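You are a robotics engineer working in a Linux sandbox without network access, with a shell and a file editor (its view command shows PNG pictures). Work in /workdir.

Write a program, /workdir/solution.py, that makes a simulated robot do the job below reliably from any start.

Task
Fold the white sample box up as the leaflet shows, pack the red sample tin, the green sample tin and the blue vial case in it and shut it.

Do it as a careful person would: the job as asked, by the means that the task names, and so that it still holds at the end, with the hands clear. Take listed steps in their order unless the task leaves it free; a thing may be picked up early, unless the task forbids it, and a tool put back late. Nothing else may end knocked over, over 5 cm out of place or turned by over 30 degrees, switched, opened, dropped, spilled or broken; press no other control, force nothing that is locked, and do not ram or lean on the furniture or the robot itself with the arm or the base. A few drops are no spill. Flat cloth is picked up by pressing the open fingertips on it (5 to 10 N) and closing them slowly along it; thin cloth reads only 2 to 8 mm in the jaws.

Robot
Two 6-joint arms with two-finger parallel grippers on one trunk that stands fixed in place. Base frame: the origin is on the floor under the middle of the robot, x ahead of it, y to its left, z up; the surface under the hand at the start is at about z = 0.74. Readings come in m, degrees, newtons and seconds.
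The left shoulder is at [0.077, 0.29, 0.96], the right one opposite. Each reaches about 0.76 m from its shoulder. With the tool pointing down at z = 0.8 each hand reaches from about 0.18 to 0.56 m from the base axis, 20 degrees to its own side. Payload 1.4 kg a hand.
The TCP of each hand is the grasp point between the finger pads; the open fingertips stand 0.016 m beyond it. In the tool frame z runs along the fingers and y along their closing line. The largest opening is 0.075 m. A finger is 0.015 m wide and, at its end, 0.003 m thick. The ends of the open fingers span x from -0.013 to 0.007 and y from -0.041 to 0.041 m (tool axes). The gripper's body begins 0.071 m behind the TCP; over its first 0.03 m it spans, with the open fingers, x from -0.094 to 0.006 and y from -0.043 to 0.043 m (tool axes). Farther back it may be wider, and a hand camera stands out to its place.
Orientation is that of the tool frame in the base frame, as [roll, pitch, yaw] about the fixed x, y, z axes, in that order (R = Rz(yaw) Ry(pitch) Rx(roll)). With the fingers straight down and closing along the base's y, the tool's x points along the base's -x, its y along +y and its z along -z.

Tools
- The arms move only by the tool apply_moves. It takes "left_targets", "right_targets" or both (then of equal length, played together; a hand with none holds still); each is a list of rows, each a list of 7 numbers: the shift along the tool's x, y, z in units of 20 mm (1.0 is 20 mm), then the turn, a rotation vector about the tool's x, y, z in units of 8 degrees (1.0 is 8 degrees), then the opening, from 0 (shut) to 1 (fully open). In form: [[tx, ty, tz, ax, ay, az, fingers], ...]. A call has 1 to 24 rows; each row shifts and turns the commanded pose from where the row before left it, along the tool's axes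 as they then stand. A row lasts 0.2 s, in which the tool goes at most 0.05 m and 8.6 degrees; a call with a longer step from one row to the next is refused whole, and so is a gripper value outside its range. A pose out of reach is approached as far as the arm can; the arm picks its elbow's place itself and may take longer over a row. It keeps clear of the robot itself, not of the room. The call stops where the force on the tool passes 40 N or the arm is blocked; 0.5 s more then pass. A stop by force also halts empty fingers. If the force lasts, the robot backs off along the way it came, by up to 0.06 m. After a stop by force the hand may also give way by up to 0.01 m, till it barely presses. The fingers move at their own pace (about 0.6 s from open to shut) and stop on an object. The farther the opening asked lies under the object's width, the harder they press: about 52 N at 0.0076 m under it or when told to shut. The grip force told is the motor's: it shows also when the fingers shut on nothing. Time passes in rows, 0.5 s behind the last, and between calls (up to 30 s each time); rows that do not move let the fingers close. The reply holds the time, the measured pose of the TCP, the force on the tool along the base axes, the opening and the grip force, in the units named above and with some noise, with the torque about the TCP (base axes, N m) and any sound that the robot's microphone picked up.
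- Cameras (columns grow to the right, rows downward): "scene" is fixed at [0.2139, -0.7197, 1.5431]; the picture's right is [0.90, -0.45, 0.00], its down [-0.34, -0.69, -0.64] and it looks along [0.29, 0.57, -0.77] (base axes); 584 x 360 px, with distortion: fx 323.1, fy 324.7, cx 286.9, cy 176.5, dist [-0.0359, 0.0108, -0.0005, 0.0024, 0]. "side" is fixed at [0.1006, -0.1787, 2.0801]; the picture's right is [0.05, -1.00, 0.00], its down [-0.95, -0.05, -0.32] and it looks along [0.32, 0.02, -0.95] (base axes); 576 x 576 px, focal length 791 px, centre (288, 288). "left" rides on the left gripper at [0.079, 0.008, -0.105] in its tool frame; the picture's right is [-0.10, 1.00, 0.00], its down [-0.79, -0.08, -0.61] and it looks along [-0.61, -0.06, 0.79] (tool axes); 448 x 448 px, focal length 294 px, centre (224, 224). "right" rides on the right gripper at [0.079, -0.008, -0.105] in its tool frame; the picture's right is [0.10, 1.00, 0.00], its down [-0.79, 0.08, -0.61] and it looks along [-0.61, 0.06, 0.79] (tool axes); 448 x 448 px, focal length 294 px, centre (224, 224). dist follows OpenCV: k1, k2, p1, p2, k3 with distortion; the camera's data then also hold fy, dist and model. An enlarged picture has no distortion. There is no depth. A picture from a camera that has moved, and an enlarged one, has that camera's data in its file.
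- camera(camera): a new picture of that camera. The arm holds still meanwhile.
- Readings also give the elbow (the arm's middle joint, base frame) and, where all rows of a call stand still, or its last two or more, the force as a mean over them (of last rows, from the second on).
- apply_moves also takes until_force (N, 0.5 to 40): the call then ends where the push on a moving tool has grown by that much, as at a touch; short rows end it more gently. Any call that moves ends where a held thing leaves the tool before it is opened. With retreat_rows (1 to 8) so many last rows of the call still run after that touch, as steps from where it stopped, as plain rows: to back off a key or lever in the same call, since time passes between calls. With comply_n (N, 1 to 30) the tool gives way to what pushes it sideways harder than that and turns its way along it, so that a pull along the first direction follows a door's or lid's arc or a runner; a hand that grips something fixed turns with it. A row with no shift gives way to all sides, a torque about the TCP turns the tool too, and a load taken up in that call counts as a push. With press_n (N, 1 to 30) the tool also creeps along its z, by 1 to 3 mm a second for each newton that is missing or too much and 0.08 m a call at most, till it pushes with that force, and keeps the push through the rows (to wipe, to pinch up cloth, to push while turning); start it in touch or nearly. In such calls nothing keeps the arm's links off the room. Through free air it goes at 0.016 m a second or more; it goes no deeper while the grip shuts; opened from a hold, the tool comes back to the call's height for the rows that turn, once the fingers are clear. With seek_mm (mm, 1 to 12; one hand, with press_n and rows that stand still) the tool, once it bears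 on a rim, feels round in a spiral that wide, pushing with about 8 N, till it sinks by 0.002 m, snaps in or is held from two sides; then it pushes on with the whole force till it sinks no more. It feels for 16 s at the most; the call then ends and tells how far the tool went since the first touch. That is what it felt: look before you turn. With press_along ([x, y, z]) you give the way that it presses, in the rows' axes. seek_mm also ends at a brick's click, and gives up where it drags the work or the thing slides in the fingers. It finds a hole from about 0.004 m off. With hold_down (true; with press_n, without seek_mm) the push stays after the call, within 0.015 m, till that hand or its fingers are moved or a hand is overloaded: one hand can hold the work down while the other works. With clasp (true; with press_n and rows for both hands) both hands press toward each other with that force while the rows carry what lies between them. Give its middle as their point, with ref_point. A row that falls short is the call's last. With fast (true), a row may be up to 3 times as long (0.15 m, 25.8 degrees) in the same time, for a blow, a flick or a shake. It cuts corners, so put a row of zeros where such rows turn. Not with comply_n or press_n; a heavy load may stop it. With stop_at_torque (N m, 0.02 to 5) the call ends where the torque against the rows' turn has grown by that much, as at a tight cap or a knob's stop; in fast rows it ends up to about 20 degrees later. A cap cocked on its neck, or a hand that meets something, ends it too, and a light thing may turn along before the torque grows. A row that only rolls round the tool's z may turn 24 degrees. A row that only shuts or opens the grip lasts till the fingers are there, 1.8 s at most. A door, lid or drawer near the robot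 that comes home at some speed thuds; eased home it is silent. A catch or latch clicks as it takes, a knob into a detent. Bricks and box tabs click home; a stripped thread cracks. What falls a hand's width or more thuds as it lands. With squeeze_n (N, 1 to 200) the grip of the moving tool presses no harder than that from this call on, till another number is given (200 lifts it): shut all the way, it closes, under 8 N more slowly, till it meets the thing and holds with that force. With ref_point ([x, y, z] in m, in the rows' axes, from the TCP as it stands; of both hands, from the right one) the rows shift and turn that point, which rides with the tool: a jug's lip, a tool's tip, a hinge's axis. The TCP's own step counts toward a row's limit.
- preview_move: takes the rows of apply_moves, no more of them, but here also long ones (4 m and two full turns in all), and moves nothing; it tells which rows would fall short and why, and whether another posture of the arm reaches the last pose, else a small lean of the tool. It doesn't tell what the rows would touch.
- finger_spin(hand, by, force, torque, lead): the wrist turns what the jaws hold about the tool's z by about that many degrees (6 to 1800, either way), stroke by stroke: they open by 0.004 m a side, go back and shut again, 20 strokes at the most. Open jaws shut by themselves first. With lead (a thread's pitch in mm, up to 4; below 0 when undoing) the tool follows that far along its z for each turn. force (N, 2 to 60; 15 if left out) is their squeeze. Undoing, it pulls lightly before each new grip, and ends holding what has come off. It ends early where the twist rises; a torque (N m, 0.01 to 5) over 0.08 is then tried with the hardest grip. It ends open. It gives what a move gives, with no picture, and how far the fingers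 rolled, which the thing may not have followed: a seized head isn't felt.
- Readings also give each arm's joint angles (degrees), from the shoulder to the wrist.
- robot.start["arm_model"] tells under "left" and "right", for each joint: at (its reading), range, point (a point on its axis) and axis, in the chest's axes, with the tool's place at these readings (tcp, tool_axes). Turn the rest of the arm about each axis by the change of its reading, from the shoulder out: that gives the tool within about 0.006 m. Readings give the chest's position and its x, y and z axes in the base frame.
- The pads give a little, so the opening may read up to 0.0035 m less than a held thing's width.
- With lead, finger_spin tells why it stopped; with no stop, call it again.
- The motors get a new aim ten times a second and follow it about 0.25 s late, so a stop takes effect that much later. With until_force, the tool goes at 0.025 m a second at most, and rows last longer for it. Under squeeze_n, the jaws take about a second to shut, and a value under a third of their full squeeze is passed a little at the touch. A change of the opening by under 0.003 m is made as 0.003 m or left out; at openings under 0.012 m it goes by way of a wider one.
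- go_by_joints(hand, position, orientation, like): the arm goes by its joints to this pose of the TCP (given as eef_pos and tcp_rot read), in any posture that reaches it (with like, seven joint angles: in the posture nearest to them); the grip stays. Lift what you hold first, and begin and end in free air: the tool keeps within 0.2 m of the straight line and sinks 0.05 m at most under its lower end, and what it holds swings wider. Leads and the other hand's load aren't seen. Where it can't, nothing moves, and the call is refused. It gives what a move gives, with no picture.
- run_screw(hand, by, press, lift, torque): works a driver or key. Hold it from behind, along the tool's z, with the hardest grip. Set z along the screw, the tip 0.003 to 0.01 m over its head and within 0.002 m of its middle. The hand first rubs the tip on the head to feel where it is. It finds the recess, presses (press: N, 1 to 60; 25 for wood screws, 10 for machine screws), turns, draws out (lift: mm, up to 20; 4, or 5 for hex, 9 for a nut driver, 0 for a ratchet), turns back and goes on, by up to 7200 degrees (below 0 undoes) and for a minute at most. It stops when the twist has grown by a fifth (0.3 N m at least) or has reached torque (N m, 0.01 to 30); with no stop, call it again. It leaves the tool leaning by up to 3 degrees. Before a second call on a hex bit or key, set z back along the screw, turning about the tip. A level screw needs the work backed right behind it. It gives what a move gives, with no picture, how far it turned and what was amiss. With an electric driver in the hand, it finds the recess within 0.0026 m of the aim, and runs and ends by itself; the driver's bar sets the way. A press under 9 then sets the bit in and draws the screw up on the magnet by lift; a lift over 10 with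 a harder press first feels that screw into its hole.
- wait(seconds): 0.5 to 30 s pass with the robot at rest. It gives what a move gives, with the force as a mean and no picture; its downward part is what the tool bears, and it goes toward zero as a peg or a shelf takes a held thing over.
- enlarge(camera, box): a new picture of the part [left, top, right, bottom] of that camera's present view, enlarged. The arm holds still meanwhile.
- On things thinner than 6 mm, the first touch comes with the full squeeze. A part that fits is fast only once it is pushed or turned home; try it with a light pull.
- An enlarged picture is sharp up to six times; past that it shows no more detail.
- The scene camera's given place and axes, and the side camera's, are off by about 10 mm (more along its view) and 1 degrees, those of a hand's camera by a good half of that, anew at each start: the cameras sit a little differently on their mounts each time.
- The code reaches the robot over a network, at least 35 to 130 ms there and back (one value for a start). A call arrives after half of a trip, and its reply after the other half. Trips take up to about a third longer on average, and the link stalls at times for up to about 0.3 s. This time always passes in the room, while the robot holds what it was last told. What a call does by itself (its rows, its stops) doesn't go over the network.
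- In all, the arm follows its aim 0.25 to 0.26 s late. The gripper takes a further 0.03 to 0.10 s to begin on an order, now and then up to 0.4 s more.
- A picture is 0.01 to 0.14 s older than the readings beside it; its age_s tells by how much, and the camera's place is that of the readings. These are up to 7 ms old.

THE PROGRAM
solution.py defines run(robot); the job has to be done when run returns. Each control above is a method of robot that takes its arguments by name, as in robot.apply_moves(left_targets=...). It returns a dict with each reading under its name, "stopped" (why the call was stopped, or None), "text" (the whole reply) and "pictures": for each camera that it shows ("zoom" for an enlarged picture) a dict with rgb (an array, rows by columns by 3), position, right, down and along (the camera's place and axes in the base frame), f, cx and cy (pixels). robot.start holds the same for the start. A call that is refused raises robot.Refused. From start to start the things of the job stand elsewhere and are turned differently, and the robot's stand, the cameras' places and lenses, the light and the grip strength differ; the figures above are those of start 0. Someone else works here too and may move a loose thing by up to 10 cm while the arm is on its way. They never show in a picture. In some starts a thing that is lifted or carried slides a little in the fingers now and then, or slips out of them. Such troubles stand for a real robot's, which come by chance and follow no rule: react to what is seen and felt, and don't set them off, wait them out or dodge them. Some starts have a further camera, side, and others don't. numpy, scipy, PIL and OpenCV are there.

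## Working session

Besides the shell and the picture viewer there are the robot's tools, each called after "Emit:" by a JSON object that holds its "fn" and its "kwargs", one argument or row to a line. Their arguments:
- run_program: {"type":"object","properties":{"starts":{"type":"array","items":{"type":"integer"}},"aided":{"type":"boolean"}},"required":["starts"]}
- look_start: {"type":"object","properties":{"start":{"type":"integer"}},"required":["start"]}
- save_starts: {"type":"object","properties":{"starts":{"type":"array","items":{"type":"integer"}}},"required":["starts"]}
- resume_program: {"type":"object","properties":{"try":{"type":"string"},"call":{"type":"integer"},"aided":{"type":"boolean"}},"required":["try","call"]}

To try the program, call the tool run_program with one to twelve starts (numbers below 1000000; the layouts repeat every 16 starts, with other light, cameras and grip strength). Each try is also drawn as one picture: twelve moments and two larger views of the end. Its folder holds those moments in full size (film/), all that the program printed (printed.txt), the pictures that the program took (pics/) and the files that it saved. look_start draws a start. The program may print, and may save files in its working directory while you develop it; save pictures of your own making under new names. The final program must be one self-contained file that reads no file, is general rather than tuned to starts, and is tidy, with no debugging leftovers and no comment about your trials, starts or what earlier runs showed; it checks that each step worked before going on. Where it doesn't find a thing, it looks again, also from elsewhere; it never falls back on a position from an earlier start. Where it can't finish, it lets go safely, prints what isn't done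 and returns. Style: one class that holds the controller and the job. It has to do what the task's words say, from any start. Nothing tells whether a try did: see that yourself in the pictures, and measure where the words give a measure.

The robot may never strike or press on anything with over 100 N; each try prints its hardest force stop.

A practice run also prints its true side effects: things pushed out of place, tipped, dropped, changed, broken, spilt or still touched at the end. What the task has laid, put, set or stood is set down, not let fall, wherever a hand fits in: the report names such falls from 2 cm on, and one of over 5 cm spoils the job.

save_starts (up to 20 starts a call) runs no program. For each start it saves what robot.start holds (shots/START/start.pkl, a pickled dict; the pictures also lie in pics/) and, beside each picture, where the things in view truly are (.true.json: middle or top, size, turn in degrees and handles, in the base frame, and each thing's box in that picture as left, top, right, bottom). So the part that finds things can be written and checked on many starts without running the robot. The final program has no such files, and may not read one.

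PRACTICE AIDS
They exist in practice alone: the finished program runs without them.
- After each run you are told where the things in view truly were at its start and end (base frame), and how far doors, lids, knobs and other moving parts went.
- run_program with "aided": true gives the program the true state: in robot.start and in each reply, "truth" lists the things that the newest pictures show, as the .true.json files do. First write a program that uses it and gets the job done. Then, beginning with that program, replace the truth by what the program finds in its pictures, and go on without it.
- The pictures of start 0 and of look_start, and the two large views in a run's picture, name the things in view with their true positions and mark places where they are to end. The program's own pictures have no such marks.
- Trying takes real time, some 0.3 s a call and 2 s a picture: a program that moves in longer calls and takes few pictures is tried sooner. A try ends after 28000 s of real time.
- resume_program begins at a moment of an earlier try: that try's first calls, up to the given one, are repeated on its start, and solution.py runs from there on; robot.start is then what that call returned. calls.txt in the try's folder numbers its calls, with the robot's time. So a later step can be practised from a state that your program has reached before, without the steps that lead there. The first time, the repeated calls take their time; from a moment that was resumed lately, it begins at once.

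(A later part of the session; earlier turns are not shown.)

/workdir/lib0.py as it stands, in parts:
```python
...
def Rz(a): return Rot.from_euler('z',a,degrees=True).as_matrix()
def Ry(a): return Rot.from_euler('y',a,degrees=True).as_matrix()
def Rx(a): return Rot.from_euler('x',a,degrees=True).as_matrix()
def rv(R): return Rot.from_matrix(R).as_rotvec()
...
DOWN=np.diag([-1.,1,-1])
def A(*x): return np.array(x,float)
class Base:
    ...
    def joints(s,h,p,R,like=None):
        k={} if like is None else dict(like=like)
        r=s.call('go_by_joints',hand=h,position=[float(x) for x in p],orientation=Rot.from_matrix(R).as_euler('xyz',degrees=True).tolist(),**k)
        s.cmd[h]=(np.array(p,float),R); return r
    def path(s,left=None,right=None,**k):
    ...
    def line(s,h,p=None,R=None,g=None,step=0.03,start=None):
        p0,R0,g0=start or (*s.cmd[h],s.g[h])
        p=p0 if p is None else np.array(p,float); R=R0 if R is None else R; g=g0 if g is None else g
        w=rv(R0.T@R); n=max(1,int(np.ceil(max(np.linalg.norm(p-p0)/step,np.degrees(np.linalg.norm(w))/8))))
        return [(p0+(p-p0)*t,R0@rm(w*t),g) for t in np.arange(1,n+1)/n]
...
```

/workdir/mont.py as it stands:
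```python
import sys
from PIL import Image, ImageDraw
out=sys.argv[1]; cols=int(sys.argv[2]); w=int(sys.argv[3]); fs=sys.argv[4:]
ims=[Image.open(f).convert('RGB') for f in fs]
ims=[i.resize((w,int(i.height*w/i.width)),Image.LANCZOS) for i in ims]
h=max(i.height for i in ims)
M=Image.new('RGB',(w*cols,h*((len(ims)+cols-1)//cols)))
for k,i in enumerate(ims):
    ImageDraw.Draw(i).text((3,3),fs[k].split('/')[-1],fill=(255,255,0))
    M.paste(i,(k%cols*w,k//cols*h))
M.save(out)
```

Emit:
{"fn": "run_program", "kwargs": {
  "starts": [1]
}}

```text
start 1: the program ran to its end; ended at 40 s after 36 calls; force stops 0; side effects: none; picture: runs/004_start1/film.png
truly, at the start (base frame, m): white sample box middle [0.413, -0.06, 0.741], turned -168.0 degrees; red sample tin middle [0.609, 0.261, 0.75], turned -163.0 degrees; white sample box inside top [0.413, -0.062, 0.743], turned -168.0 degrees; green sample tin middle [0.442, 0.226, 0.75], turned -116.0 degrees; blue vial case middle [0.313, 0.186, 0.75], turned -86.0 degrees; white sample box right side middle [0.304, -0.084, 0.741], turned to 0.0 degrees (shut 90.0, open 0.0); white sample box right back ear middle [0.327, -0.187, 0.741], turned to 0.0 degrees (shut 90.0, open 0.0); white sample box back wall middle [0.435, -0.164, 0.741], turned to -0.0 degrees (shut 90.0, open 0.0); white sample box right front ear middle [0.281, 0.021, 0.741], turned to -0.0 degrees (shut 90.0, open 0.0); white sample box inner wall middle [0.378, 0.098, 0.741], turned to 0.0 degrees (shut 90.0, open 0.0); white sample box front wall middle [0.39, 0.044, 0.741], turned to -0.0 degrees (shut 90.0, open 0.0); white sample box right lid wing middle [0.359, -0.287, 0.741], turned to 0.0 degrees (shut 90.0,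 open 0.0); white sample box wall top middle [0.384, 0.071, 0.741], turned to -0.0 degrees (shut 90.0, open 0.0); white sample box lid middle [0.457, -0.263, 0.741], turned to 0.0 degrees (shut 90.0, open 0.0); white sample box left side middle [0.521, -0.036, 0.741], turned to 0.0 degrees (shut 90.0, open 0.0); white sample box left back ear middle [0.544, -0.139, 0.741], turned to 0.0 degrees (shut 90.0, open 0.0)
truly, at the end (base frame, m): white sample box middle [0.412, -0.06, 0.741], turned -168.0 degrees; red sample tin middle [0.609, 0.261, 0.75], turned -163.0 degrees; white sample box inside top [0.413, -0.062, 0.743], turned -168.0 degrees; green sample tin middle [0.442, 0.226, 0.75], turned -116.0 degrees; blue vial case middle [0.313, 0.186, 0.75], turned -86.0 degrees; white sample box back wall middle [0.435, -0.164, 0.742], turned to 0.1 degrees (shut 90.0, open 0.0); white sample box right side middle [0.304, -0.084, 0.742], turned to 0.0 degrees (shut 90.0, open 0.0); white sample box left side middle [0.521, -0.036, 0.742], turned to 0.0 degrees (shut 90.0, open 0.0); white sample box right back ear middle [0.327, -0.187, 0.742], turned to 0.0 degrees (shut 90.0, open 0.0); white sample box front wall middle [0.39, 0.044, 0.742], turned to -0.0 degrees (shut 90.0, open 0.0); white sample box left back ear middle [0.544, -0.14, 0.742], turned to 0.0 degrees (shut 90.0, open 0.0); white sample box wall top middle [0.384, 0.071, 0.741], turned to -0.0 degrees (shut 90.0, open 0.0); white sample box right front ear middle [0.281, 0.021, 0.742], turned to -0.0 degrees (shut 90.0, open 0.0); white sample box left front ear middle [0.498, 0.069, 0.742], turned to -0.0 degrees (shut 90.0, open 0.0); white sample box lid middle [0.457, -0.263, 0.742], turned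 to -0.1 degrees (shut 90.0, open 0.0); white sample box inner wall middle [0.378, 0.098, 0.741], turned to -0.0 degrees (shut 90.0, open 0.0)
truly, parts that move: white sample box right side turns from 90 (shut) to 0 (open) degrees: 0 at the start, 0 to 0 on the way, 0 at the end; white sample box right back ear turns from 90 (shut) to 0 (open) degrees: 0 at the start, 0 to 0 on the way, 0 at the end; white sample box back wall turns from 90 (shut) to 0 (open) degrees: -0 at the start, -0 to 0.1 on the way, 0.1 at the end; white sample box right front ear turns from 90 (shut) to 0 (open) degrees: -0 at the start, -0 to -0 on the way, -0 at the end; white sample box inner wall turns from 90 (shut) to 0 (open) degrees: 0 at the start, 0 to 0 on the way, -0 at the end; white sample box front wall turns from 90 (shut) to 0 (open) degrees: -0 at the start, -0 to -0 on the way, -0 at the end; white sample box right lid wing turns from 90 (shut) to 0 (open) degrees: 0 at the start, 0 to 0 on the way, 0 at the end; white sample box wall top turns from 90 (shut) to 0 (open) degrees: -0 at the start, -0 to -0 on the way, -0 at the end
-0.8  0.5] F [-1.0, -0.9, 1.1] w 0.0 q [29.1, 52.1, 0.0, 79.2, 47.8, 90.1, 28.6]
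27  r p [ 0.4156 -0.0779  0.7615] err [ 5.6  2.1 10.5] rot [ 0.5 -1.1  0.5] F [-0.2, -0.2, 1.9] w 0.0 q [29.1, 52.5, 0.0, 79.2, 47.1, 90.1, 28.6]
28  r p [ 0.4157 -0.0784  0.7582] err [ 5.7  1.6 11.2] rot [ 0.5 -1.   0.5] F [-0.8, -0.9, 2.9] w 0.0 q [29.1, 52.9, 0.0, 79.2, 46.7, 90.1, 28.6]
29  r p [ 0.4158 -0.0781  0.7579] err [ 5.8  1.9 14.9] rot [ 0.5 -1.1  0.5] F [1.9, -0.8, 3.2] w 0.0 q [29.1, 52.9, 0.0, 79.2, 46.6, 90.1, 28.6]
30  r p [ 0.416  -0.0778  0.7575] err [ 6.   2.2 18.5] rot [ 0.5 -1.1  0.5] F [0.4, -0.4, 5.5] w 0.0 q [29.1, 53.0, 0.0, 79.3, 46.5, 90.1, 28.6]
31  r p [ 0.4161 -0.078   0.7571] err [ 6.1  2.  22.1] rot [ 0.5 -1.1  0.4] F [-1.8, -0.5, 7.2] w 0.0 q [29.1, 53.0, 0.0, 79.3, 46.5, 90.1, 28.6]
33  r p [ 0.4069 -0.0829  0.7864] err [ -3.1  -2.9 -13.6] rot [-0.6  0.9  0.4] F [-0.6, -0.1, -1.5] w 0.0 q [29.1, 49.9, 0.0, 78.2, 53.0, 90.1, 28.6]
STOPPED 34 stopped in row 14 (right hand): the force on the tool changed by as much as was asked; the commanded pose now lies on the row's line, as far along as the tool got
34  r p [ 0.4159 -0.0786  0.7591] err [ 5.9  1.4 29.1] rot [ 0.5 -1.1  0.4] F [-0.5, 0.1, 1.2] w 0.0 q [29.1, 52.8, 0.0, 79.2, 46.8, 90.1, 28.6]
time_s: 38.4
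left_eef_pos: [0.2989, 0.4008, 0.9477]
left_tcp_rot: [179.9, -1.0, -179.6]
left_wrist_force: [0.1, 0.7, -0.9]
left_torque: [0.01, -0.01, -0.02]
left_width: 0.0751
left_grip_force: 0.1
left_joint angles: [-19.4, 7.5, 0.0, 104.2, 69.3, 90.4, -19.0]
left_elbow: [0.1112, 0.3179, 1.222]
right_eef_pos: [0.4159, -0.0786, 0.7591]
right_tcp_rot: [179.5, 1.1, -179.6]
right_wrist_force: [-0.5, 0.1, 1.2]
right_torque: [-0.01, -0.01, 0.03]
right_width: 0.0
right_grip_force: 36.9
right_joint angles: [29.1, 52.8, 0.0, 79.2, 46.8, 90.1, 28.6]
right_elbow: [0.2609, -0.1879, 1.12]
right joints allow a turn about the tool's z of: [90.0, -150.0]
chest position: [-0.0001, 0.0, 0.9601]
chest axes: [[1.0, 0.0, 0.0], [0.0, 1.0, 0.0], [0.0, 0.0, 1.0]]
stopped in row 14 (right hand): the force on the tool changed by as much as was asked; the commanded pose now lies on the row's line, as far along as the tool got
35  r p [ 0.4159 -0.0786  0.7591] err [ 5.9  1.4 29.1] rot [ 0.5 -1.1  0.4] F [-0.5, -0.3, 0.8] w 0.0 q [29.1, 52.8, 0.0, 79.2, 46.8, 90.1, 28.6]
36  r p [ 0.4142 -0.0792  0.7978] err [ 4.2  0.8 17.8] rot [ 0.3 -0.7  0.5] F [0.1, 0.4, -0.6] w 0.0 q [29.1, 48.8, 0.0, 77.1, 53.3, 90.1, 28.6]
36.96395826339722
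```

```bash
cd /workdir; d=$(ls -d runs/* | tail -1); cat $d/printed.txt; ls $d/pics/*.png
```

```text
time_s: 1.0
left_eef_pos: [0.3358, 0.2091, 0.981]
left_tcp_rot: [179.6, 0.2, 179.4]
left_wrist_force: [-0.4, 0.4, -0.9]
left_torque: [0.04, -0.01, -0.02]
left_width: 0.0751
left_grip_force: 0.1
left_joint angles: [16.2, 13.1, 0.0, 89.6, 77.2, 90.4, 15.6]
left_elbow: [0.1369, 0.278, 1.2171]
right_eef_pos: [0.33, -0.1998, 0.9487]
right_tcp_rot: [-179.4, -0.8, 177.8]
right_wrist_force: [3.7, 1.2, 1.7]
right_torque: [0.0, 0.05, -0.05]
right_width: 0.0751
right_grip_force: 0.0
right_joint angles: [17.6, 13.7, 0.0, 96.5, 70.8, 90.3, 19.8]
right_elbow: [0.1388, -0.2751, 1.217]
chest position: [-0.0001, 0.0, 0.9601]
chest axes: [[1.0, 0.0, 0.0], [0.0, 1.0, 0.0], [0.0, 0.0, 1.0]]
1  r p [ 0.33   -0.1998  0.9487] err [ 0.   0.2 -1.3] rot [-0.6  0.8 -2.2] F [3.7, 1.2, 1.7] w 0.0751 q [17.6, 13.7, 0.0, 96.5, 70.8, 90.3, 19.8]
3  r p [ 0.5486 -0.1218  0.9757] err [-1.4 -1.8 -4.3] rot [0.  1.9 0.3] F [-0.3, -1.7, 2.5] w 0.0751 q [28.7, 21.4, 0.0, 127.2, -56.5, 118.4, 1.0]
5  r p [ 0.5499 -0.1215  0.984 ] err [-0.1 -1.5  4. ] rot [0.4 0.  0.2] F [-1.0, -0.9, 1.8] w 0.0 q [28.8, 21.4, 0.0, 127.2, -58.6, 118.6, 0.4]
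9  r p [ 0.5515 -0.1181  0.9842] err [1.5 1.9 4.2] rot [-2.2 -0.1 -0.1] F [0.6, -0.2, 2.2] w 0.0 q [23.0, 26.9, 0.0, 133.2, -70.2, 113.1, 87.7]
13  r p [ 0.4024 -0.201   0.9   ] err [ 2.4 -1.   0. ] rot [-0.3 -2.  -0.6] F [-4.6, -1.5, -1.6] w 0.0 q [14.6, 28.1, 0.0, 87.4, 62.7, 90.8, 15.2]
14  r p [ 0.4307 -0.1985  0.9031] err [0.7 1.5 3.1] rot [-0.1 -1.5 -0.4] F [-5.3, -0.5, -1.3] w 0.0 q [13.9, 34.8, 0.0, 76.3, 67.5, 90.5, 14.3]
15  r p [ 0.3978 -0.2039  0.8949] err [-2.2 -3.9 -5.1] rot [-0.9  1.6 -0.1] F [5.0, 0.0, 1.0] w 0.0 q [14.3, 30.7, 0.0, 85.2, 65.9, 90.5, 14.4]
16  r p [ 0.399  -0.173   0.8996] err [-1.  -3.  -0.4] rot [-0.2 -0.3  1. ] F [-3.5, 0.1, -0.6] w 0.0 q [18.6, 30.7, 0.0, 83.7, 65.4, 90.3, 17.5]
17  r p [ 0.3999 -0.1987  0.8953] err [-0.1  1.3 -4.7] rot [-0.6  1.  -1.1] F [4.0, -0.4, -0.9] w 0.0 q [14.8, 30.6, 0.0, 85.1, 65.3, 90.3, 15.8]
18  r p [ 0.4005 -0.2002  0.9186] err [  0.5  -0.2 -11.4] rot [-0.5  0.7 -0.6] F [0.0, 0.2, -2.2] w 0.0 q [14.6, 29.6, 0.0, 81.3, 70.0, 90.3, 15.2]
19  r p [ 0.3989 -0.2001  0.902 ] err [-1.1 -0.1  2. ] rot [-0.4  0.6 -0.6] F [3.0, 0.5, 2.0] w 0.0 q [14.6, 29.7, 0.0, 84.9, 66.1, 90.3, 15.2]
20  r p [ 0.4058 -0.0841  0.8026] err [-4.2 -4.1  2.6] rot [-0.3  0.5  0.9] F [-4.1, -3.0, -0.6] w 0.0 q [29.1, 47.6, 0.0, 78.5, 54.5, 90.1, 28.2]
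21  r p [ 0.4109 -0.081   0.7828] err [ 0.9 -1.   7.8] rot [-0.1 -0.1  0.5] F [-1.4, -0.8, 0.7] w 0.0 q [29.1, 50.2, 0.0, 78.5, 51.3, 90.1, 28.6]
22  r p [ 0.4143 -0.079   0.7811] err [ 4.3  1.  10.1] rot [ 0.4 -1.   0.5] F [-0.3, -0.3, 1.5] w 0.0 q [29.1, 50.2, 0.0, 78.6, 50.1, 90.1, 28.6]
23  r p [ 0.4153 -0.0787  0.7777] err [ 5.3  1.3 10.7] rot [ 0.5 -1.1  0.5] F [-0.3, 0.1, 2.4] w 0.0 q [29.1, 50.6, 0.0, 78.6, 49.6, 90.1, 28.6]
24  r p [ 0.4148 -0.0788  0.7738] err [ 4.8  1.2 10.8] rot [ 0.5 -1.1  0.5] F [0.2, -0.2, 2.0] w 0.0 q [29.1, 50.9, 0.0, 79.1, 48.8, 90.1, 28.6]
25  r p [ 0.4152 -0.0788  0.7698] err [ 5.2  1.2 10.8] rot [ 0.5 -1.1  0.4] F [0.9, -0.6, 1.2] w 0.0 q [29.1, 51.4, 0.0, 79.2, 48.2, 90.1, 28.6]
26  r p [ 0.4143 -0.079   0.7646] err [4.3 1.  9.6] rot [ 0.4 -0.8  0.5] F [-1.0, -0.9, 1.1] w 0.0 q [29.1, 52.1, 0.0, 79.2, 47.8, 90.1, 28.6]
27  r p [ 0.4156 -0.0779  0.7615] err [ 5.6  2.1 10.5] rot [ 0.5 -1.1  0.5] F [-0.2, -0.2, 1.9] w 0.0 q [29.1, 52.5, 0.0, 79.2, 47.1, 90.1, 28.6]
28  r p [ 0.4157 -0.0784  0.7582] err [ 5.7  1.6 11.2] rot [ 0.5 -1.   0.5] F [-0.8, -0.9, 2.9] w 0.0 q [29.1, 52.9, 0.0, 79.2, 46.7, 90.1, 28.6]
29  r p [ 0.4158 -0.0781  0.7579] err [ 5.8  1.9 14.9] rot [ 0.5 -1.1  0.5] F [1.9, -0.8, 3.2] w 0.0 q [29.1, 52.9, 0.0, 79.2, 46.6, 90.1, 28.6]
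30  r p [ 0.416  -0.0778  0.7575] err [ 6.   2.2 18.5] rot [ 0.5 -1.1  0.5] F [0.4, -0.4, 5.5] w 0.0 q [29.1, 53.0, 0.0, 79.3, 46.5, 90.1, 28.6]
31  r p [ 0.4161 -0.078   0.7571] err [ 6.1  2.  22.1] rot [ 0.5 -1.1  0.4] F [-1.8, -0.5, 7.2] w 0.0 q [29.1, 53.0, 0.0, 79.3, 46.5, 90.1, 28.6]
33  r p [ 0.4069 -0.0829  0.7864] err [ -3.1  -2.9 -13.6] rot [-0.6  0.9  0.4] F [-0.6, -0.1, -1.5] w 0.0 q [29.1, 49.9, 0.0, 78.2, 53.0, 90.1, 28.6]
STOPPED 34 stopped in row 14 (right hand): the force on the tool changed by as much as was asked; the commanded pose now lies on the row's line, as far along as the tool got
34  r p [ 0.4159 -0.0786  0.7591] err [ 5.9  1.4 29.1] rot [ 0.5 -1.1  0.4] F [-0.5, 0.1, 1.2] w 0.0 q [29.1, 52.8, 0.0, 79.2, 46.8, 90.1, 28.6]
time_s: 38.4
left_eef_pos: [0.2989, 0.4008, 0.9477]
left_tcp_rot: [179.9, -1.0, -179.6]
left_wrist_force: [0.1, 0.7, -0.9]
left_torque: [0.01, -0.01, -0.02]
left_width: 0.0751
left_grip_force: 0.1
left_joint angles: [-19.4, 7.5, 0.0, 104.2, 69.3, 90.4, -19.0]
left_elbow: [0.1112, 0.3179, 1.222]
right_eef_pos: [0.4159, -0.0786, 0.7591]
right_tcp_rot: [179.5, 1.1, -179.6]
right_wrist_force: [-0.5, 0.1, 1.2]
right_torque: [-0.01, -0.01, 0.03]
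right_width: 0.0
right_grip_force: 36.9
right_joint angles: [29.1, 52.8, 0.0, 79.2, 46.8, 90.1, 28.6]
right_elbow: [0.2609, -0.1879, 1.12]
right joints allow a turn about the tool's z of: [90.0, -150.0]
chest position: [-0.0001, 0.0, 0.9601]
chest axes: [[1.0, 0.0, 0.0], [0.0, 1.0, 0.0], [0.0, 0.0, 1.0]]
stopped in row 14 (right hand): the force on the tool changed by as much as was asked; the commanded pose now lies on the row's line, as far along as the tool got
35  r p [ 0.4159 -0.0786  0.7591] err [ 5.9  1.4 29.1] rot [ 0.5 -1.1  0.4] F [-0.5, -0.3, 0.8] w 0.0 q [29.1, 52.8, 0.0, 79.2, 46.8, 90.1, 28.6]
36  r p [ 0.4142 -0.0792  0.7978] err [ 4.2  0.8 17.8] rot [ 0.3 -0.7  0.5] F [0.1, 0.4, -0.6] w 0.0 q [29.1, 48.8, 0.0, 77.1, 53.3, 90.1, 28.6]
36.96395826339722
runs/004_start1/pics/000_left.png
runs/004_start1/pics/000_right.png
runs/004_start1/pics/000_scene.png
runs/004_start1/pics/000_side.png
runs/004_start1/pics/005_zoom.png
runs/004_start1/pics/007_zoom.png
runs/004_start1/pics/008_zoom.png
runs/004_start1/pics/009_right.png
runs/004_start1/pics/011_zoom.png
runs/004_start1/pics/013_zoom.png
runs/004_start1/pics/038_right.png
```

```bash
cd /workdir; P=runs/004_start1/pics; python3 mont.py v/a.png 4 450 $P/0{05,07,08,11,13}_zoom.png $P/009_right.png $P/038_right.png; cat runs/004_start1/calls.txt | head -16
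```

```text
1 1.0 s go_by_joints
2 2.3 s go_by_joints
3 5.4 s apply_moves
4 5.5 s enlarge
5 6.8 s apply_moves
6 7.0 s enlarge
7 7.1 s enlarge
8 7.2 s camera
9 10.3 s apply_moves
10 10.4 s enlarge
11 10.6 s enlarge
12 13.7 s apply_moves
13 16.7 s apply_moves
14 17.7 s apply_moves
15 18.8 s apply_moves
16 19.6 s apply_moves
```

View /workdir/v/a.png

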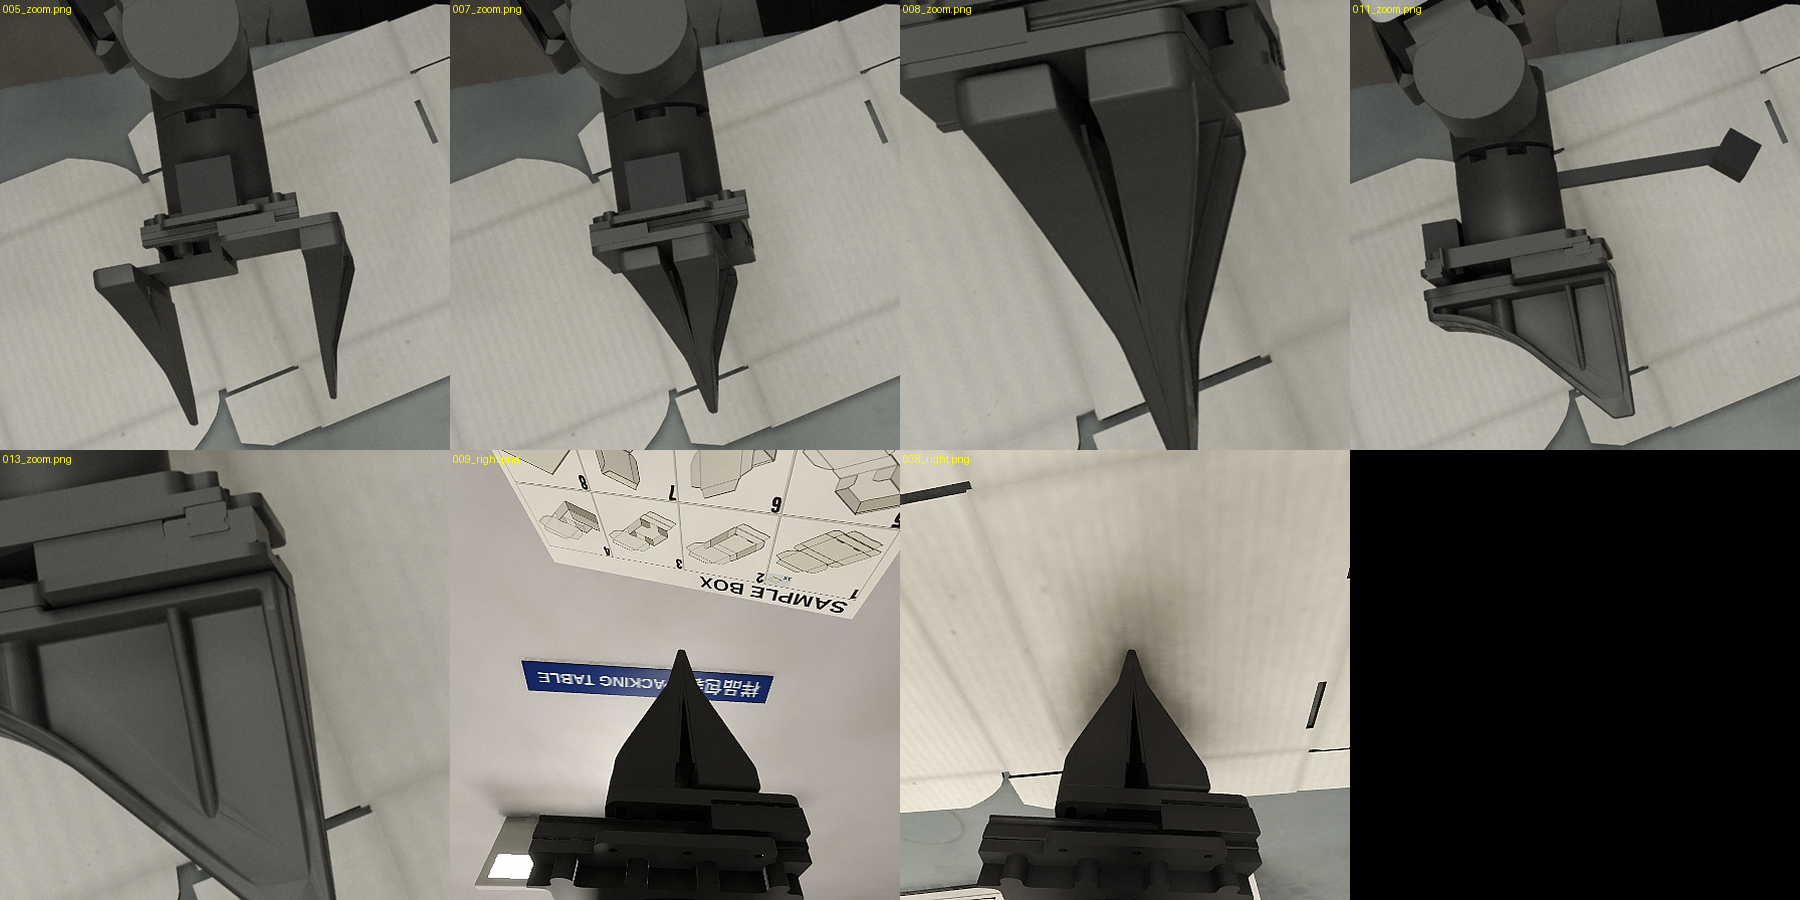

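```bash
cd /workdir; cat > /tmp/rect.py <<'E'
import json,numpy as np,cv2
P='runs/002_start0/pics/'
def load(n):
    j=json.load(open(P+n+'.json')); j['rgb']=cv2.imread(P+n+'.png'); return j
def proj(c,p):
    d=p-np.array(c['position']); z=d@np.array(c['along'])
    return np.stack([c['cx']+c['f']*(d@np.array(c['right']))/z,c['cy']+c['f']*(d@np.array(c['down']))/z],-1)
a=np.radians(-14); X=np.array([np.cos(a),np.sin(a),0]);Y=np.array([-np.sin(a),np.cos(a),0]); O=np.array([.515,-.199,.743])
s=3000
ys=np.arange(.22,-.36,-1/s); xs=np.arange(.17,-.17,-1/s)
G=O+xs[:,None,None]*X+ys[None,:,None]*Y
out=np.zeros(G.shape[:2]+(3,),np.uint8)
for n in ('014_zoom','013_zoom','015_zoom','016_zoom'):
    c=load(n); uv=proj(c,G).astype(np.float32)-.5
    im=cv2.remap(c['rgb'],uv[...,0],uv[...,1],cv2.INTER_CUBIC); m=(uv>1).all(-1)&(uv<574).all(-1); out[m]=im[m]
cv2.imwrite('v/rect.png',out)
g=cv2.cvtColor(out,cv2.COLOR_BGR2GRAY); m=(g>155).astype(np.uint8)
cs,_=cv2.findContours(m,cv2.RETR_CCOMP,cv2.CHAIN_APPROX_NONE)
for c in sorted(cs,key=cv2.contourArea)[::-1][:3]:
    p=cv2.approxPolyDP(c,1.6,True)[:,0]
    print([(round(xs[v]*1000,1),round(ys[u]*1000,1)) for u,v in p])
E
python3 /tmp/rect.py | sed 's/np.float64//g; s/((/(/g; s/))/)/g; s/), (/, /g'
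```

```text
[(83.3, 188.0, 68.0, 188.0, 66.0, 191.0, 35.7, 191.3, 33.3, 188.3, -26.0, 188.7, -28.0, 191.7, -58.7, 192.0, -60.7, 189.0, -76.0, 189.0, -79.7, 143.0, -79.3, 137.0, -83.7, 136.7, -84.0, 92.3, -82.7, 88.0, -83.7, 84.0, -86.3, 84.7, -85.7, 143.3, -118.7, 143.7, -129.0, 124.0, -129.0, 85.3, -131.0, 85.0, -132.3, -45.0, -132.3, -71.0, -130.3, -71.7, -130.7, -106.3, -120.7, -126.3, -88.0, -126.3, -87.7, -71.3, -85.0, -71.3, -83.7, -75.0, -84.3, -123.0, -81.7, -123.0, -80.3, -125.7, -81.0, -129.7, -87.7, -130.7, -96.0, -136.0, -104.3, -145.0, -112.7, -157.7, -120.7, -173.3, -121.0, -251.3, -81.7, -267.3, -82.0, -273.3, -81.0, -274.3, -76.3, -274.0, -75.7, -274.7, -74.3, -282.0, -64.7, -314.3, 18.3, -314.3, 19.3, -315.0, 30.3, -311.7, 45.7, -308.7, 52.3, -311.3, 57.3, -315.0, 63.7, -315.0, 68.3, -301.7, 75.3, -276.3, 76.3, -275.3, 78.7, -275.7, 81.3, -274.3, 81.3, -270.0, 80.7, -269.0, 121.7, -252.7, 121.3, -224.7, 122.3, -175.7, 114.0, -158.3, 106.3, -146.3, 96.3, -136.0, 89.3, -131.7, 83.0, -130.7, 82.0, -129.3, 82.0, -125.7, 82.7, -124.7, 86.3, -124.3, 86.3, -76.3, 88.0, -72.3, 90.3, -73.0, 90.3, -128.0, 123.0, -128.0, 133.0, -108.7, 133.0, -73.3, 134.7, -73.0, 135.3, -72.0, 135.7, 10.3, 136.3, 16.0, 136.7, 80.3, 136.3, 82.7, 134.3, 83.3, 135.0, 122.0, 125.3, 141.7, 92.3, 142.0, 91.7, 83.3, 88.7, 83.7, 88.0, 86.7, 89.7, 91.7, 90.0, 134.3, 89.7, 135.3, 85.7, 135.7, 85.3, 155.7)]
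[(-87.0, -359.7, -95.7, -356.3, -109.0, -349.7, -115.7, -343.0, -127.3, -335.0, -128.0, -335.3, -132.3, -345.3, -127.7, -359.7)]
[(-1.7, -274.0, -2.3, -274.7, -3.7, -274.3, -6.3, -276.3, -10.7, -276.3, -12.7, -274.7, -13.7, -276.0, -29.7, -276.3, -35.3, -277.7, -41.3, -277.3, -42.0, -276.7, -43.7, -277.3, -49.7, -277.0, -50.3, -276.3, -53.0, -277.7, -58.7, -275.7, -61.0, -276.3, -62.0, -275.3, -67.3, -276.0, -69.3, -275.3, -70.0, -276.3, -71.7, -275.7, -74.7, -276.3, -75.7, -275.0, -75.3, -274.0, -62.0, -274.0, -60.3, -272.3, -57.3, -273.0, -56.0, -271.7, -55.0, -272.7, -54.7, -272.0, -49.7, -272.3, -46.7, -271.7, -40.0, -271.7, -38.0, -272.7, -36.3, -271.7, -31.3, -272.3, -30.7, -271.7, -29.3, -272.3, -28.7, -271.7, -28.0, -272.3, -24.3, -271.7, -23.3, -272.7, -21.3, -272.0, -7.3, -273.7, -2.3, -273.3)]
```

View /workdir/v/rect.png

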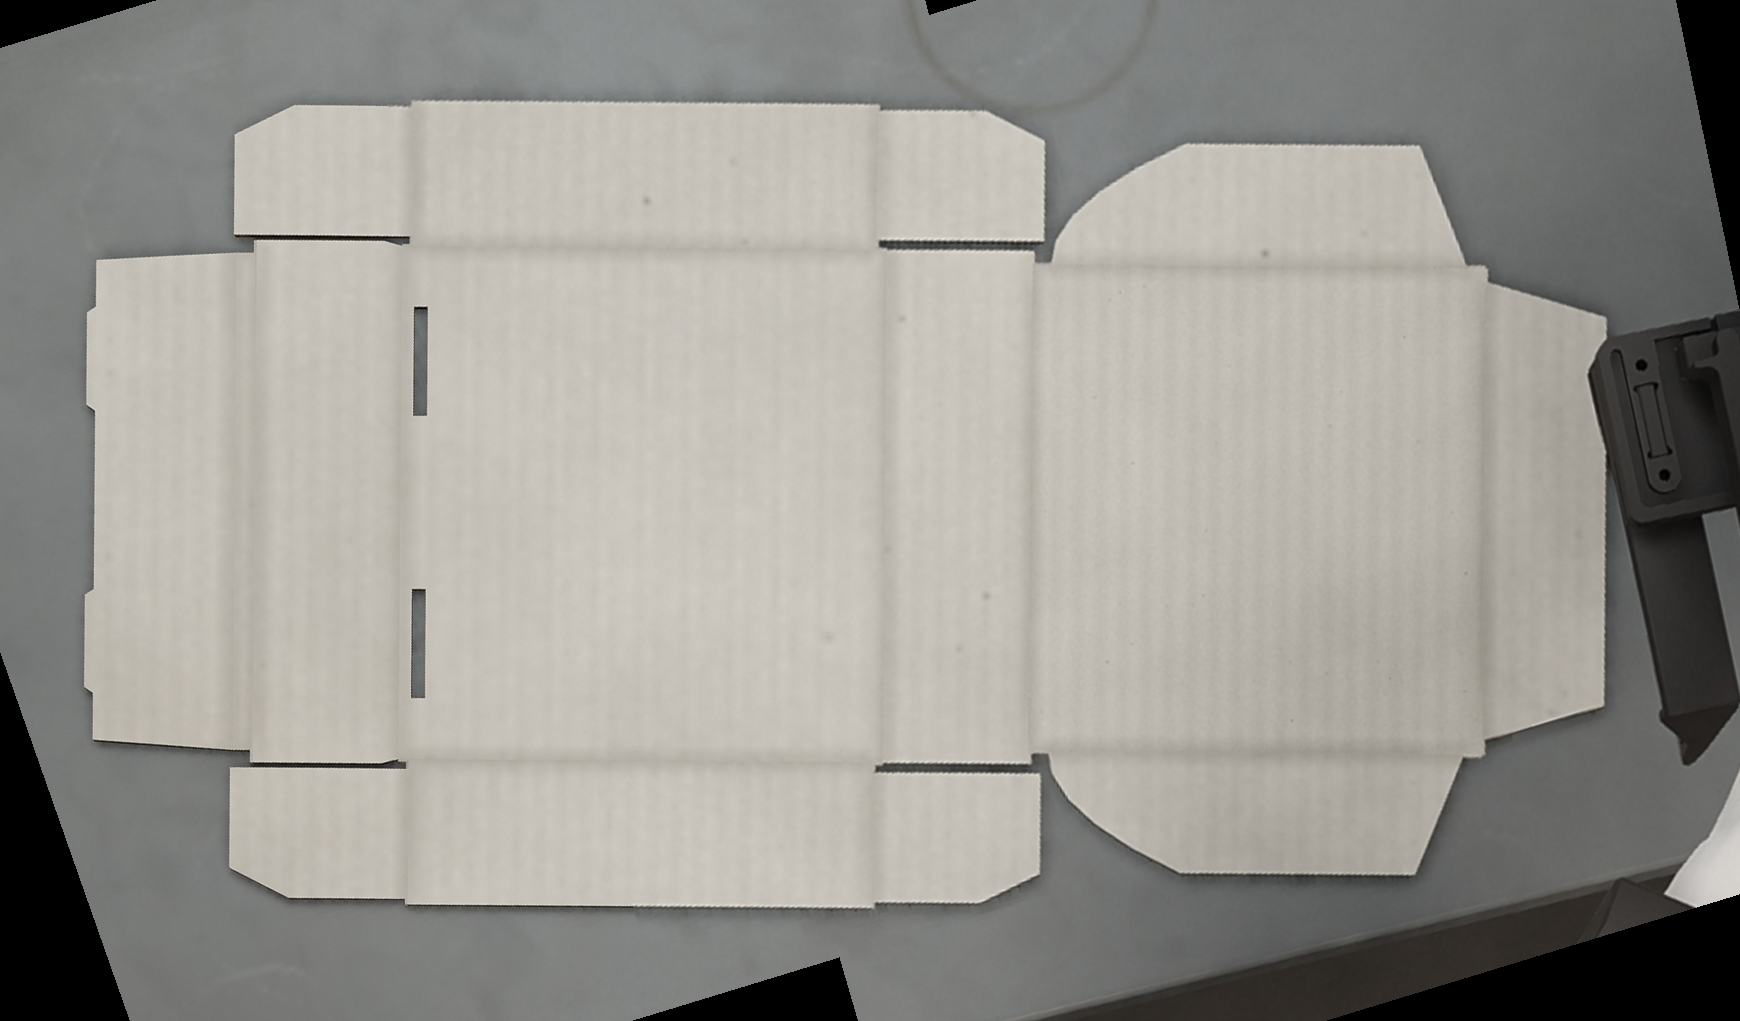

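```bash
cd /workdir; cat > /tmp/piv.py <<'E'
import json,glob,numpy as np,os
from scipy.optimize import least_squares
obs=[];init={}
for s in os.listdir('shots'):
    s=int(s);L=s%16
    for f in glob.glob(f'shots/{s}/pics/*.true.json'):
        for t in json.load(open(f))['things']:
            if t['name']=='white sample box': init[L]=[*t['centre'][:2],np.radians(t['yaw']-180)]; obs.append((L,'base',*t['centre'][:2]))
            elif 'pivot' in t:
                n=t['name'][17:]
                obs.append((L,n+' piv',*t['pivot'][:2])); obs.append((L,n+' c',*t['centre'][:2]))
                if 'handles' in t: obs.append((L,n+' h',*t['handles'][0][:2]))
obs=sorted(set(obs)); names=sorted({o[1] for o in obs})
def res(x):
    B=x[:48].reshape(16,3);P=x[48:].reshape(-1,2);r=[]
    for L,n,a,b in obs:
        c,s=np.cos(B[L,2]),np.sin(B[L,2]);p=P[names.index(n)]
        r+=[B[L,0]+c*p[0]-s*p[1]-a,B[L,1]+s*p[0]+c*p[1]-b]
    r+=list(P[names.index('base')]*100); r.append(100*(P[names.index('lid flap piv'),0]-P[names.index('inner wall piv'),0]))
    return r
x=least_squares(res,np.r_[np.array([init[i] for i in range(16)]).ravel(),np.zeros(2*len(names))]).x
for n,p in zip(names,x[48:].reshape(-1,2)): print(n,np.round(p*1000,1))
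B=x[:48].reshape(16,3); np.save('layouts.npy',B); print(np.round(np.c_[B[:,:2],np.degrees(B[:,2])],4))
E
python3 /tmp/piv.py
```

```text
back wall c [   0.  -106.3]
back wall piv [  0.  -81.7]
base [-0.  0.]
front wall c [ -0.  106.4]
front wall piv [-0.  81.6]
inner wall c [-1.000e-01  1.616e+02]
inner wall h [ -0.3 177.7]
inner wall piv [-1.000e-01  1.375e+02]
left back ear c [ 111.1 -105.6]
left back ear h [ 101.1 -126.6]
left back ear piv [112.  -78.1]
left front ear c [110.9 107.6]
left front ear h [101.  130.3]
left front ear piv [111.6  78.2]
left lid wing c [ 101.5 -210.6]
left lid wing h [ 115.2 -222.2]
left lid wing piv [  82.5 -207.7]
left side c [1.113e+02 1.000e-01]
left side piv [86.4  0. ]
lid c [  -0.  -207.2]
lid flap c [   0.  -303.4]
lid flap h [-3.000e-01 -3.164e+02]
lid flap piv [-1.000e-01 -2.832e+02]
lid piv [   0.2 -130.6]
right back ear c [-110.8 -105.7]
right back ear h [-106.6 -126.9]
right back ear piv [-111.7  -78.3]
right front ear c [-111.   107.4]
right front ear h [-106.9  130.1]
right front ear piv [-111.9   78.3]
right lid wing c [-100.8 -210.5]
right lid wing h [-114.7 -221.7]
right lid wing piv [ -81.8 -207.2]
right side c [-111.3    0. ]
right side piv [-86.5  -0.1]
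wall top c [  0.  134.3]
wall top piv [ -0.2 130.6]
[[ 5.150000e-01 -1.991000e-01 -1.421710e+01]
 [ 4.126000e-01 -6.000000e-02 -3.475932e+02]
 [ 4.601000e-01 -2.026000e-01 -3.440854e+02]
 [ 4.584000e-01 -2.352000e-01 -1.089030e+01]
 [ 4.456000e-01 -2.426000e-01 -3.370225e+02]
 [ 4.925000e-01 -2.595000e-01 -3.594175e+02]
 [ 3.529000e-01 -1.393000e-01 -3.363168e+02]
 [ 4.591000e-01 -3.310000e-02 -3.543508e+02]
 [ 5.070000e-01 -4.140000e-02 -3.307212e+02]
 [ 3.889000e-01 -3.397000e-01 -5.977900e+00]
 [ 4.799000e-01 -1.113000e-01 -3.022400e+00]
 [ 4.681000e-01 -1.817000e-01 -3.551502e+02]
 [ 4.075000e-01 -1.330000e-01 -2.656990e+01]
 [ 4.331000e-01 -2.180000e-01 -3.016770e+01]
 [ 4.485000e-01 -4.070000e-02 -2.096740e+01]
 [ 3.530000e-01 -4.520000e-02 -3.517596e+02]]
```

```bash
cd /workdir
cat > kin.py <<'E'
IDX=[0,1,3,4,5,6]
class Kin:
    def __init__(s,m,chest):
        s.at=np.radians(np.array(m['at'])[IDX]); s.rng=np.radians(np.array(m['range'])[IDX])
        s.pt=np.array(m['point'])[IDX]+chest; ax=np.array(m['axis'])[IDX]; s.ax=ax/np.linalg.norm(ax,axis=1)[:,None]
        s.p0=np.array(m['tcp'])+chest; s.R0=Rot.from_matrix(np.array(m['tool_axes']).T).as_matrix()
        s.K=[np.array([[0,-a[2],a[1]],[a[2],0,-a[0]],[-a[1],a[0],0]]) for a in s.ax]; s.K2=[k@k for k in s.K]
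    def fk(s,q,full=False):
        R=np.eye(3); t=np.zeros(3); pts=np.zeros((6,3)); axs=np.zeros((6,3))
        for i,d in enumerate(q-s.at):
            pts[i]=R@s.pt[i]+t; axs[i]=R@s.ax[i]
            R=R@(np.eye(3)+np.sin(d)*s.K[i]+(1-np.cos(d))*s.K2[i]); t=pts[i]-R@s.pt[i]
        p=R@s.p0+t; R=R@s.R0
        if not full: return p,R
        return p,R,np.vstack([np.cross(axs,p-pts).T,axs.T]),pts
    def ik(s,p,R,q,it=30):
        q=q.copy(); W=np.array([1,1,1,.2,.2,.2])
        for _ in range(it):
            a,B,J,_p=s.fk(q,True); e=np.r_[p-a,rv(R@B.T)]*W
            if np.abs(e).max()<1e-6: break
            J=J*W[:,None]; d=np.linalg.solve(J.T@J+1e-6*np.eye(6),J.T@e); d*=min(1,.3/np.abs(d).max())
            q=np.clip(q+d,s.rng[:,0],s.rng[:,1])
        return q,np.linalg.norm(e)
E
cat > e2.py <<'E'
def run(robot):
    s=Base(robot); rng=np.random.default_rng(0); log=[]
    K={h:Kin(robot.start['arm_model'][h],np.array(robot.start['chest position'])) for h in ('left','right')}
    json.dump(robot.start['arm_model'],open('model.json','w'))
    def rec():
        log.append({h:dict(c=[s.cmd[h][0].tolist(),s.cmd[h][1].tolist()],**{k:s.r[h+'_'+k] for k in ('eef_pos','tcp_rot','wrist_force','torque','joint angles')}) for h in K})
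    s.joints('left',A(.33,.25,.9),DOWN); s.joints('right',A(.36,-.25,.9),DOWN); rec()
    for i in range(12):
        P={}
        for h,sg in (('left',1),('right',-1)):
            q0=np.radians(s.r[h+'_joint angles'])[IDX]
            while True:
                p=A(rng.uniform(.3,.48),sg*rng.uniform(.15,.3),rng.uniform(.8,.88)); R=Ry(rng.uniform(-35,5))@Rx(-sg*rng.uniform(-10,30))@Rz(rng.uniform(-40,40))@DOWN
                if K[h].ik(p,R,q0)[1]<1e-4: break
            P[h]=s.line(h,p,R,g=0,step=.04)
        s.path(**P); rec()
        for j in range(3):
            P={}
            for h in K:
                q=K[h].ik(*s.cmd[h],np.radians(s.r[h+'_joint angles'])[IDX])[0]
                if j!=1: s.__dict__['d'+h]=np.radians(rng.choice([-1,1],6)*rng.uniform(.3,1,6)*A(1.5,1.8,1.8,2,2,2))
                d=s.__dict__['d'+h]
                P[h]=[(*K[h].fk(q+d*t),0) for t in (1/3,2/3,1)]
            s.path(**P); rec()
    json.dump(log,open('log.json','w'))
E
cat lib0.py kin.py e2.py > solution.py
```

```text
(no output)
```

Emit:
{"fn": "run_program", "kwargs": {
  "starts": [1,18]
}}

```text
start 1: the program ran to its end; ended at 71 s after 50 calls; force stops 0; side effects: none; picture: runs/005_start1/film.png
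truly, at the start (base frame, m): white sample box middle [0.413, -0.06, 0.741], turned -168.0 degrees; red sample tin middle [0.609, 0.261, 0.75], turned -163.0 degrees; white sample box inside top [0.413, -0.062, 0.743], turned -168.0 degrees; green sample tin middle [0.442, 0.226, 0.75], turned -116.0 degrees; blue vial case middle [0.313, 0.186, 0.75], turned -86.0 degrees; white sample box right side middle [0.304, -0.084, 0.741], turned to 0.0 degrees (shut 90.0, open 0.0); white sample box right back ear middle [0.327, -0.187, 0.741], turned to 0.0 degrees (shut 90.0, open 0.0); white sample box back wall middle [0.435, -0.164, 0.741], turned to -0.0 degrees (shut 90.0, open 0.0); white sample box right front ear middle [0.281, 0.021, 0.741], turned to -0.0 degrees (shut 90.0, open 0.0); white sample box inner wall middle [0.378, 0.098, 0.741], turned to 0.0 degrees (shut 90.0, open 0.0); white sample box front wall middle [0.39, 0.044, 0.741], turned to -0.0 degrees (shut 90.0, open 0.0); white sample box right lid wing middle [0.359, -0.287, 0.741], turned to 0.0 degrees (shut 90.0, open 0.0); white sample box wall top middle [0.384, 0.071, 0.741], turned to -0.0 degrees (shut 90.0, open 0.0); white sample box lid middle [0.457, -0.263, 0.741], turned to 0.0 degrees (shut 90.0, open 0.0); white sample box left side middle [0.521, -0.036, 0.741], turned to 0.0 degrees (shut 90.0, open 0.0); white sample box left back ear middle [0.544, -0.139, 0.741], turned to 0.0 degrees (shut 90.0, open 0.0)
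truly, at the end (base frame, m): white sample box middle [0.413, -0.06, 0.741], turned -168.0 degrees; red sample tin middle [0.609, 0.261, 0.75], turned -163.0 degrees; white sample box inside top [0.413, -0.062, 0.743], turned -168.0 degrees; green sample tin middle [0.442, 0.226, 0.75], turned -116.0 degrees; blue vial case middle [0.313, 0.186, 0.75], turned -86.0 degrees; white sample box right back ear middle [0.327, -0.187, 0.741], turned to 0.0 degrees (shut 90.0, open 0.0); white sample box right lid wing middle [0.359, -0.287, 0.741], turned to 0.0 degrees (shut 90.0, open 0.0); white sample box right side middle [0.304, -0.084, 0.741], turned to 0.0 degrees (shut 90.0, open 0.0); white sample box back wall middle [0.435, -0.164, 0.741], turned to -0.0 degrees (shut 90.0, open 0.0); white sample box lid middle [0.457, -0.263, 0.741], turned to 0.0 degrees (shut 90.0, open 0.0); white sample box inner wall middle [0.378, 0.098, 0.741], turned to 0.0 degrees (shut 90.0, open 0.0); white sample box wall top middle [0.384, 0.071, 0.741], turned to -0.0 degrees (shut 90.0, open 0.0); white sample box left front ear middle [0.498, 0.069, 0.741], turned to -0.0 degrees (shut 90.0, open 0.0); white sample box front wall middle [0.39, 0.044, 0.741], turned to -0.0 degrees (shut 90.0, open 0.0); white sample box right front ear middle [0.281, 0.021, 0.741], turned to -0.0 degrees (shut 90.0, open 0.0); white sample box lid flap middle [0.478, -0.357, 0.741], turned to 0.0 degrees (shut 90.0, open 0.0)
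truly, parts that move: white sample box right side turns from 90 (shut) to 0 (open) degrees: 0 at the start, 0 to 0 on the way, 0 at the end; white sample box right back ear turns from 90 (shut) to 0 (open) degrees: 0 at the start, 0 to 0 on the way, 0 at the end; white sample box back wall turns from 90 (shut) to 0 (open) degrees: -0 at the start, -0 to -0 on the way, -0 at the end; white sample box right front ear turns from 90 (shut) to 0 (open) degrees: -0 at the start, -0 to -0 on the way, -0 at the end; white sample box inner wall turns from 90 (shut) to 0 (open) degrees: 0 at the start, 0 to 0 on the way, 0 at the end; white sample box front wall turns from 90 (shut) to 0 (open) degrees: -0 at the start, -0 to -0 on the way, -0 at the end; white sample box right lid wing turns from 90 (shut) to 0 (open) degrees: 0 at the start, 0 to 0 on the way, 0 at the end; white sample box wall top turns from 90 (shut) to 0 (open) degrees: -0 at the start, -0 to -0 on the way, -0 at the end

start 18: the program ran to its end; ended at 71 s after 50 calls; force stops 0; side effects: none; picture: runs/005_start18/film.png
truly, at the start (base frame, m): white sample box middle [0.46, -0.203, 0.741], turned -164.0 degrees; red sample tin middle [0.646, 0.112, 0.75], turned 94.0 degrees; white sample box inside top [0.461, -0.204, 0.743], turned -164.0 degrees; green sample tin middle [0.484, 0.089, 0.75], turned -5.0 degrees; blue vial case middle [0.637, -0.03, 0.75], turned 124.0 degrees; white sample box right front ear middle [0.324, -0.13, 0.741], turned to -0.0 degrees (shut 90.0, open 0.0); white sample box right side middle [0.353, -0.233, 0.741], turned to 0.0 degrees (shut 90.0, open 0.0); white sample box front wall middle [0.431, -0.1, 0.741], turned to -0.0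 degrees (shut 90.0, open 0.0); white sample box wall top middle [0.423, -0.074, 0.741], turned to -0.0 degrees (shut 90.0, open 0.0); white sample box inner wall middle [0.416, -0.047, 0.741], turned to 0.0 degrees (shut 90.0, open 0.0); white sample box right back ear middle [0.382, -0.335, 0.741], turned to 0.0 degrees (shut 90.0, open 0.0); white sample box left front ear middle [0.537, -0.069, 0.741], turned to -0.0 degrees (shut 90.0, open 0.0); white sample box back wall middle [0.489, -0.305, 0.741], turned to -0.0 degrees (shut 90.0, open 0.0); white sample box left side middle [0.567, -0.172, 0.741], turned to 0.0 degrees (shut 90.0, open 0.0); white sample box right lid wing middle [0.421, -0.433, 0.741], turned to 0.0 degrees (shut 90.0, open 0.0); white sample box left back ear middle [0.596, -0.274, 0.741], turned to 0.0 degrees (shut 90.0, open 0.0)
truly, at the end (base frame, m): white sample box middle [0.46, -0.203, 0.741], turned -164.0 degrees; red sample tin middle [0.646, 0.112, 0.75], turned 94.0 degrees; white sample box inside top [0.461, -0.204, 0.743], turned -164.0 degrees; green sample tin middle [0.484, 0.089, 0.75], turned -5.0 degrees; blue vial case middle [0.637, -0.03, 0.75], turned 124.0 degrees; white sample box right front ear middle [0.324, -0.13, 0.741], turned to -0.0 degrees (shut 90.0, open 0.0); white sample box right side middle [0.353, -0.233, 0.741], turned to 0.0 degrees (shut 90.0, open 0.0); white sample box front wall middle [0.431, -0.1, 0.741], turned to -0.0 degrees (shut 90.0, open 0.0); white sample box wall top middle [0.423, -0.074, 0.741], turned to -0.0 degrees (shut 90.0, open 0.0); white sample box right back ear middle [0.382, -0.335, 0.741], turned to 0.0 degrees (shut 90.0, open 0.0); white sample box inner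 wall middle [0.416, -0.047, 0.741], turned to 0.0 degrees (shut 90.0, open 0.0); white sample box back wall middle [0.489, -0.305, 0.741], turned to -0.0 degrees (shut 90.0, open 0.0); white sample box left front ear middle [0.537, -0.069, 0.741], turned to -0.0 degrees (shut 90.0, open 0.0); white sample box left side middle [0.567, -0.172, 0.741], turned to 0.0 degrees (shut 90.0, open 0.0); white sample box right lid wing middle [0.421, -0.433, 0.741], turned to 0.0 degrees (shut 90.0, open 0.0); white sample box left back ear middle [0.596, -0.274, 0.741], turned to 0.0 degrees (shut 90.0, open 0.0)
truly, parts that move: white sample box right front ear turns from 90 (shut) to 0 (open) degrees: -0 at the start, -0 to -0 on the way, -0 at the end; white sample box right side turns from 90 (shut) to 0 (open) degrees: 0 at the start, 0 to 0 on the way, 0 at the end; white sample box front wall turns from 90 (shut) to 0 (open) degrees: -0 at the start, -0 to -0 on the way, -0 at the end; white sample box wall top turns from 90 (shut) to 0 (open) degrees: -0 at the start, -0 to -0 on the way, -0 at the end; white sample box inner wall turns from 90 (shut) to 0 (open) degrees: 0 at the start, 0 to 0 on the way, 0 at the end; white sample box right back ear turns from 90 (shut) to 0 (open) degrees: 0 at the start, 0 to 0 on the way, 0 at the end; white sample box left front ear turns from 90 (shut) to 0 (open) degrees: -0 at the start, -0 to -0 on the way, -0 at the end; white sample box back wall turns from 90 (shut) to 0 (open) degrees: -0 at the start, -0 to -0 on the way, -0 at the end
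```

```bash
cd /workdir; ls runs runs/*start18
```

```text
runs:
002_start0
004_start1
005_start1
005_start18

runs/005_start18:
calls.txt
film
film.png
log.json
model.json
pics
printed.txt
solution.py
```

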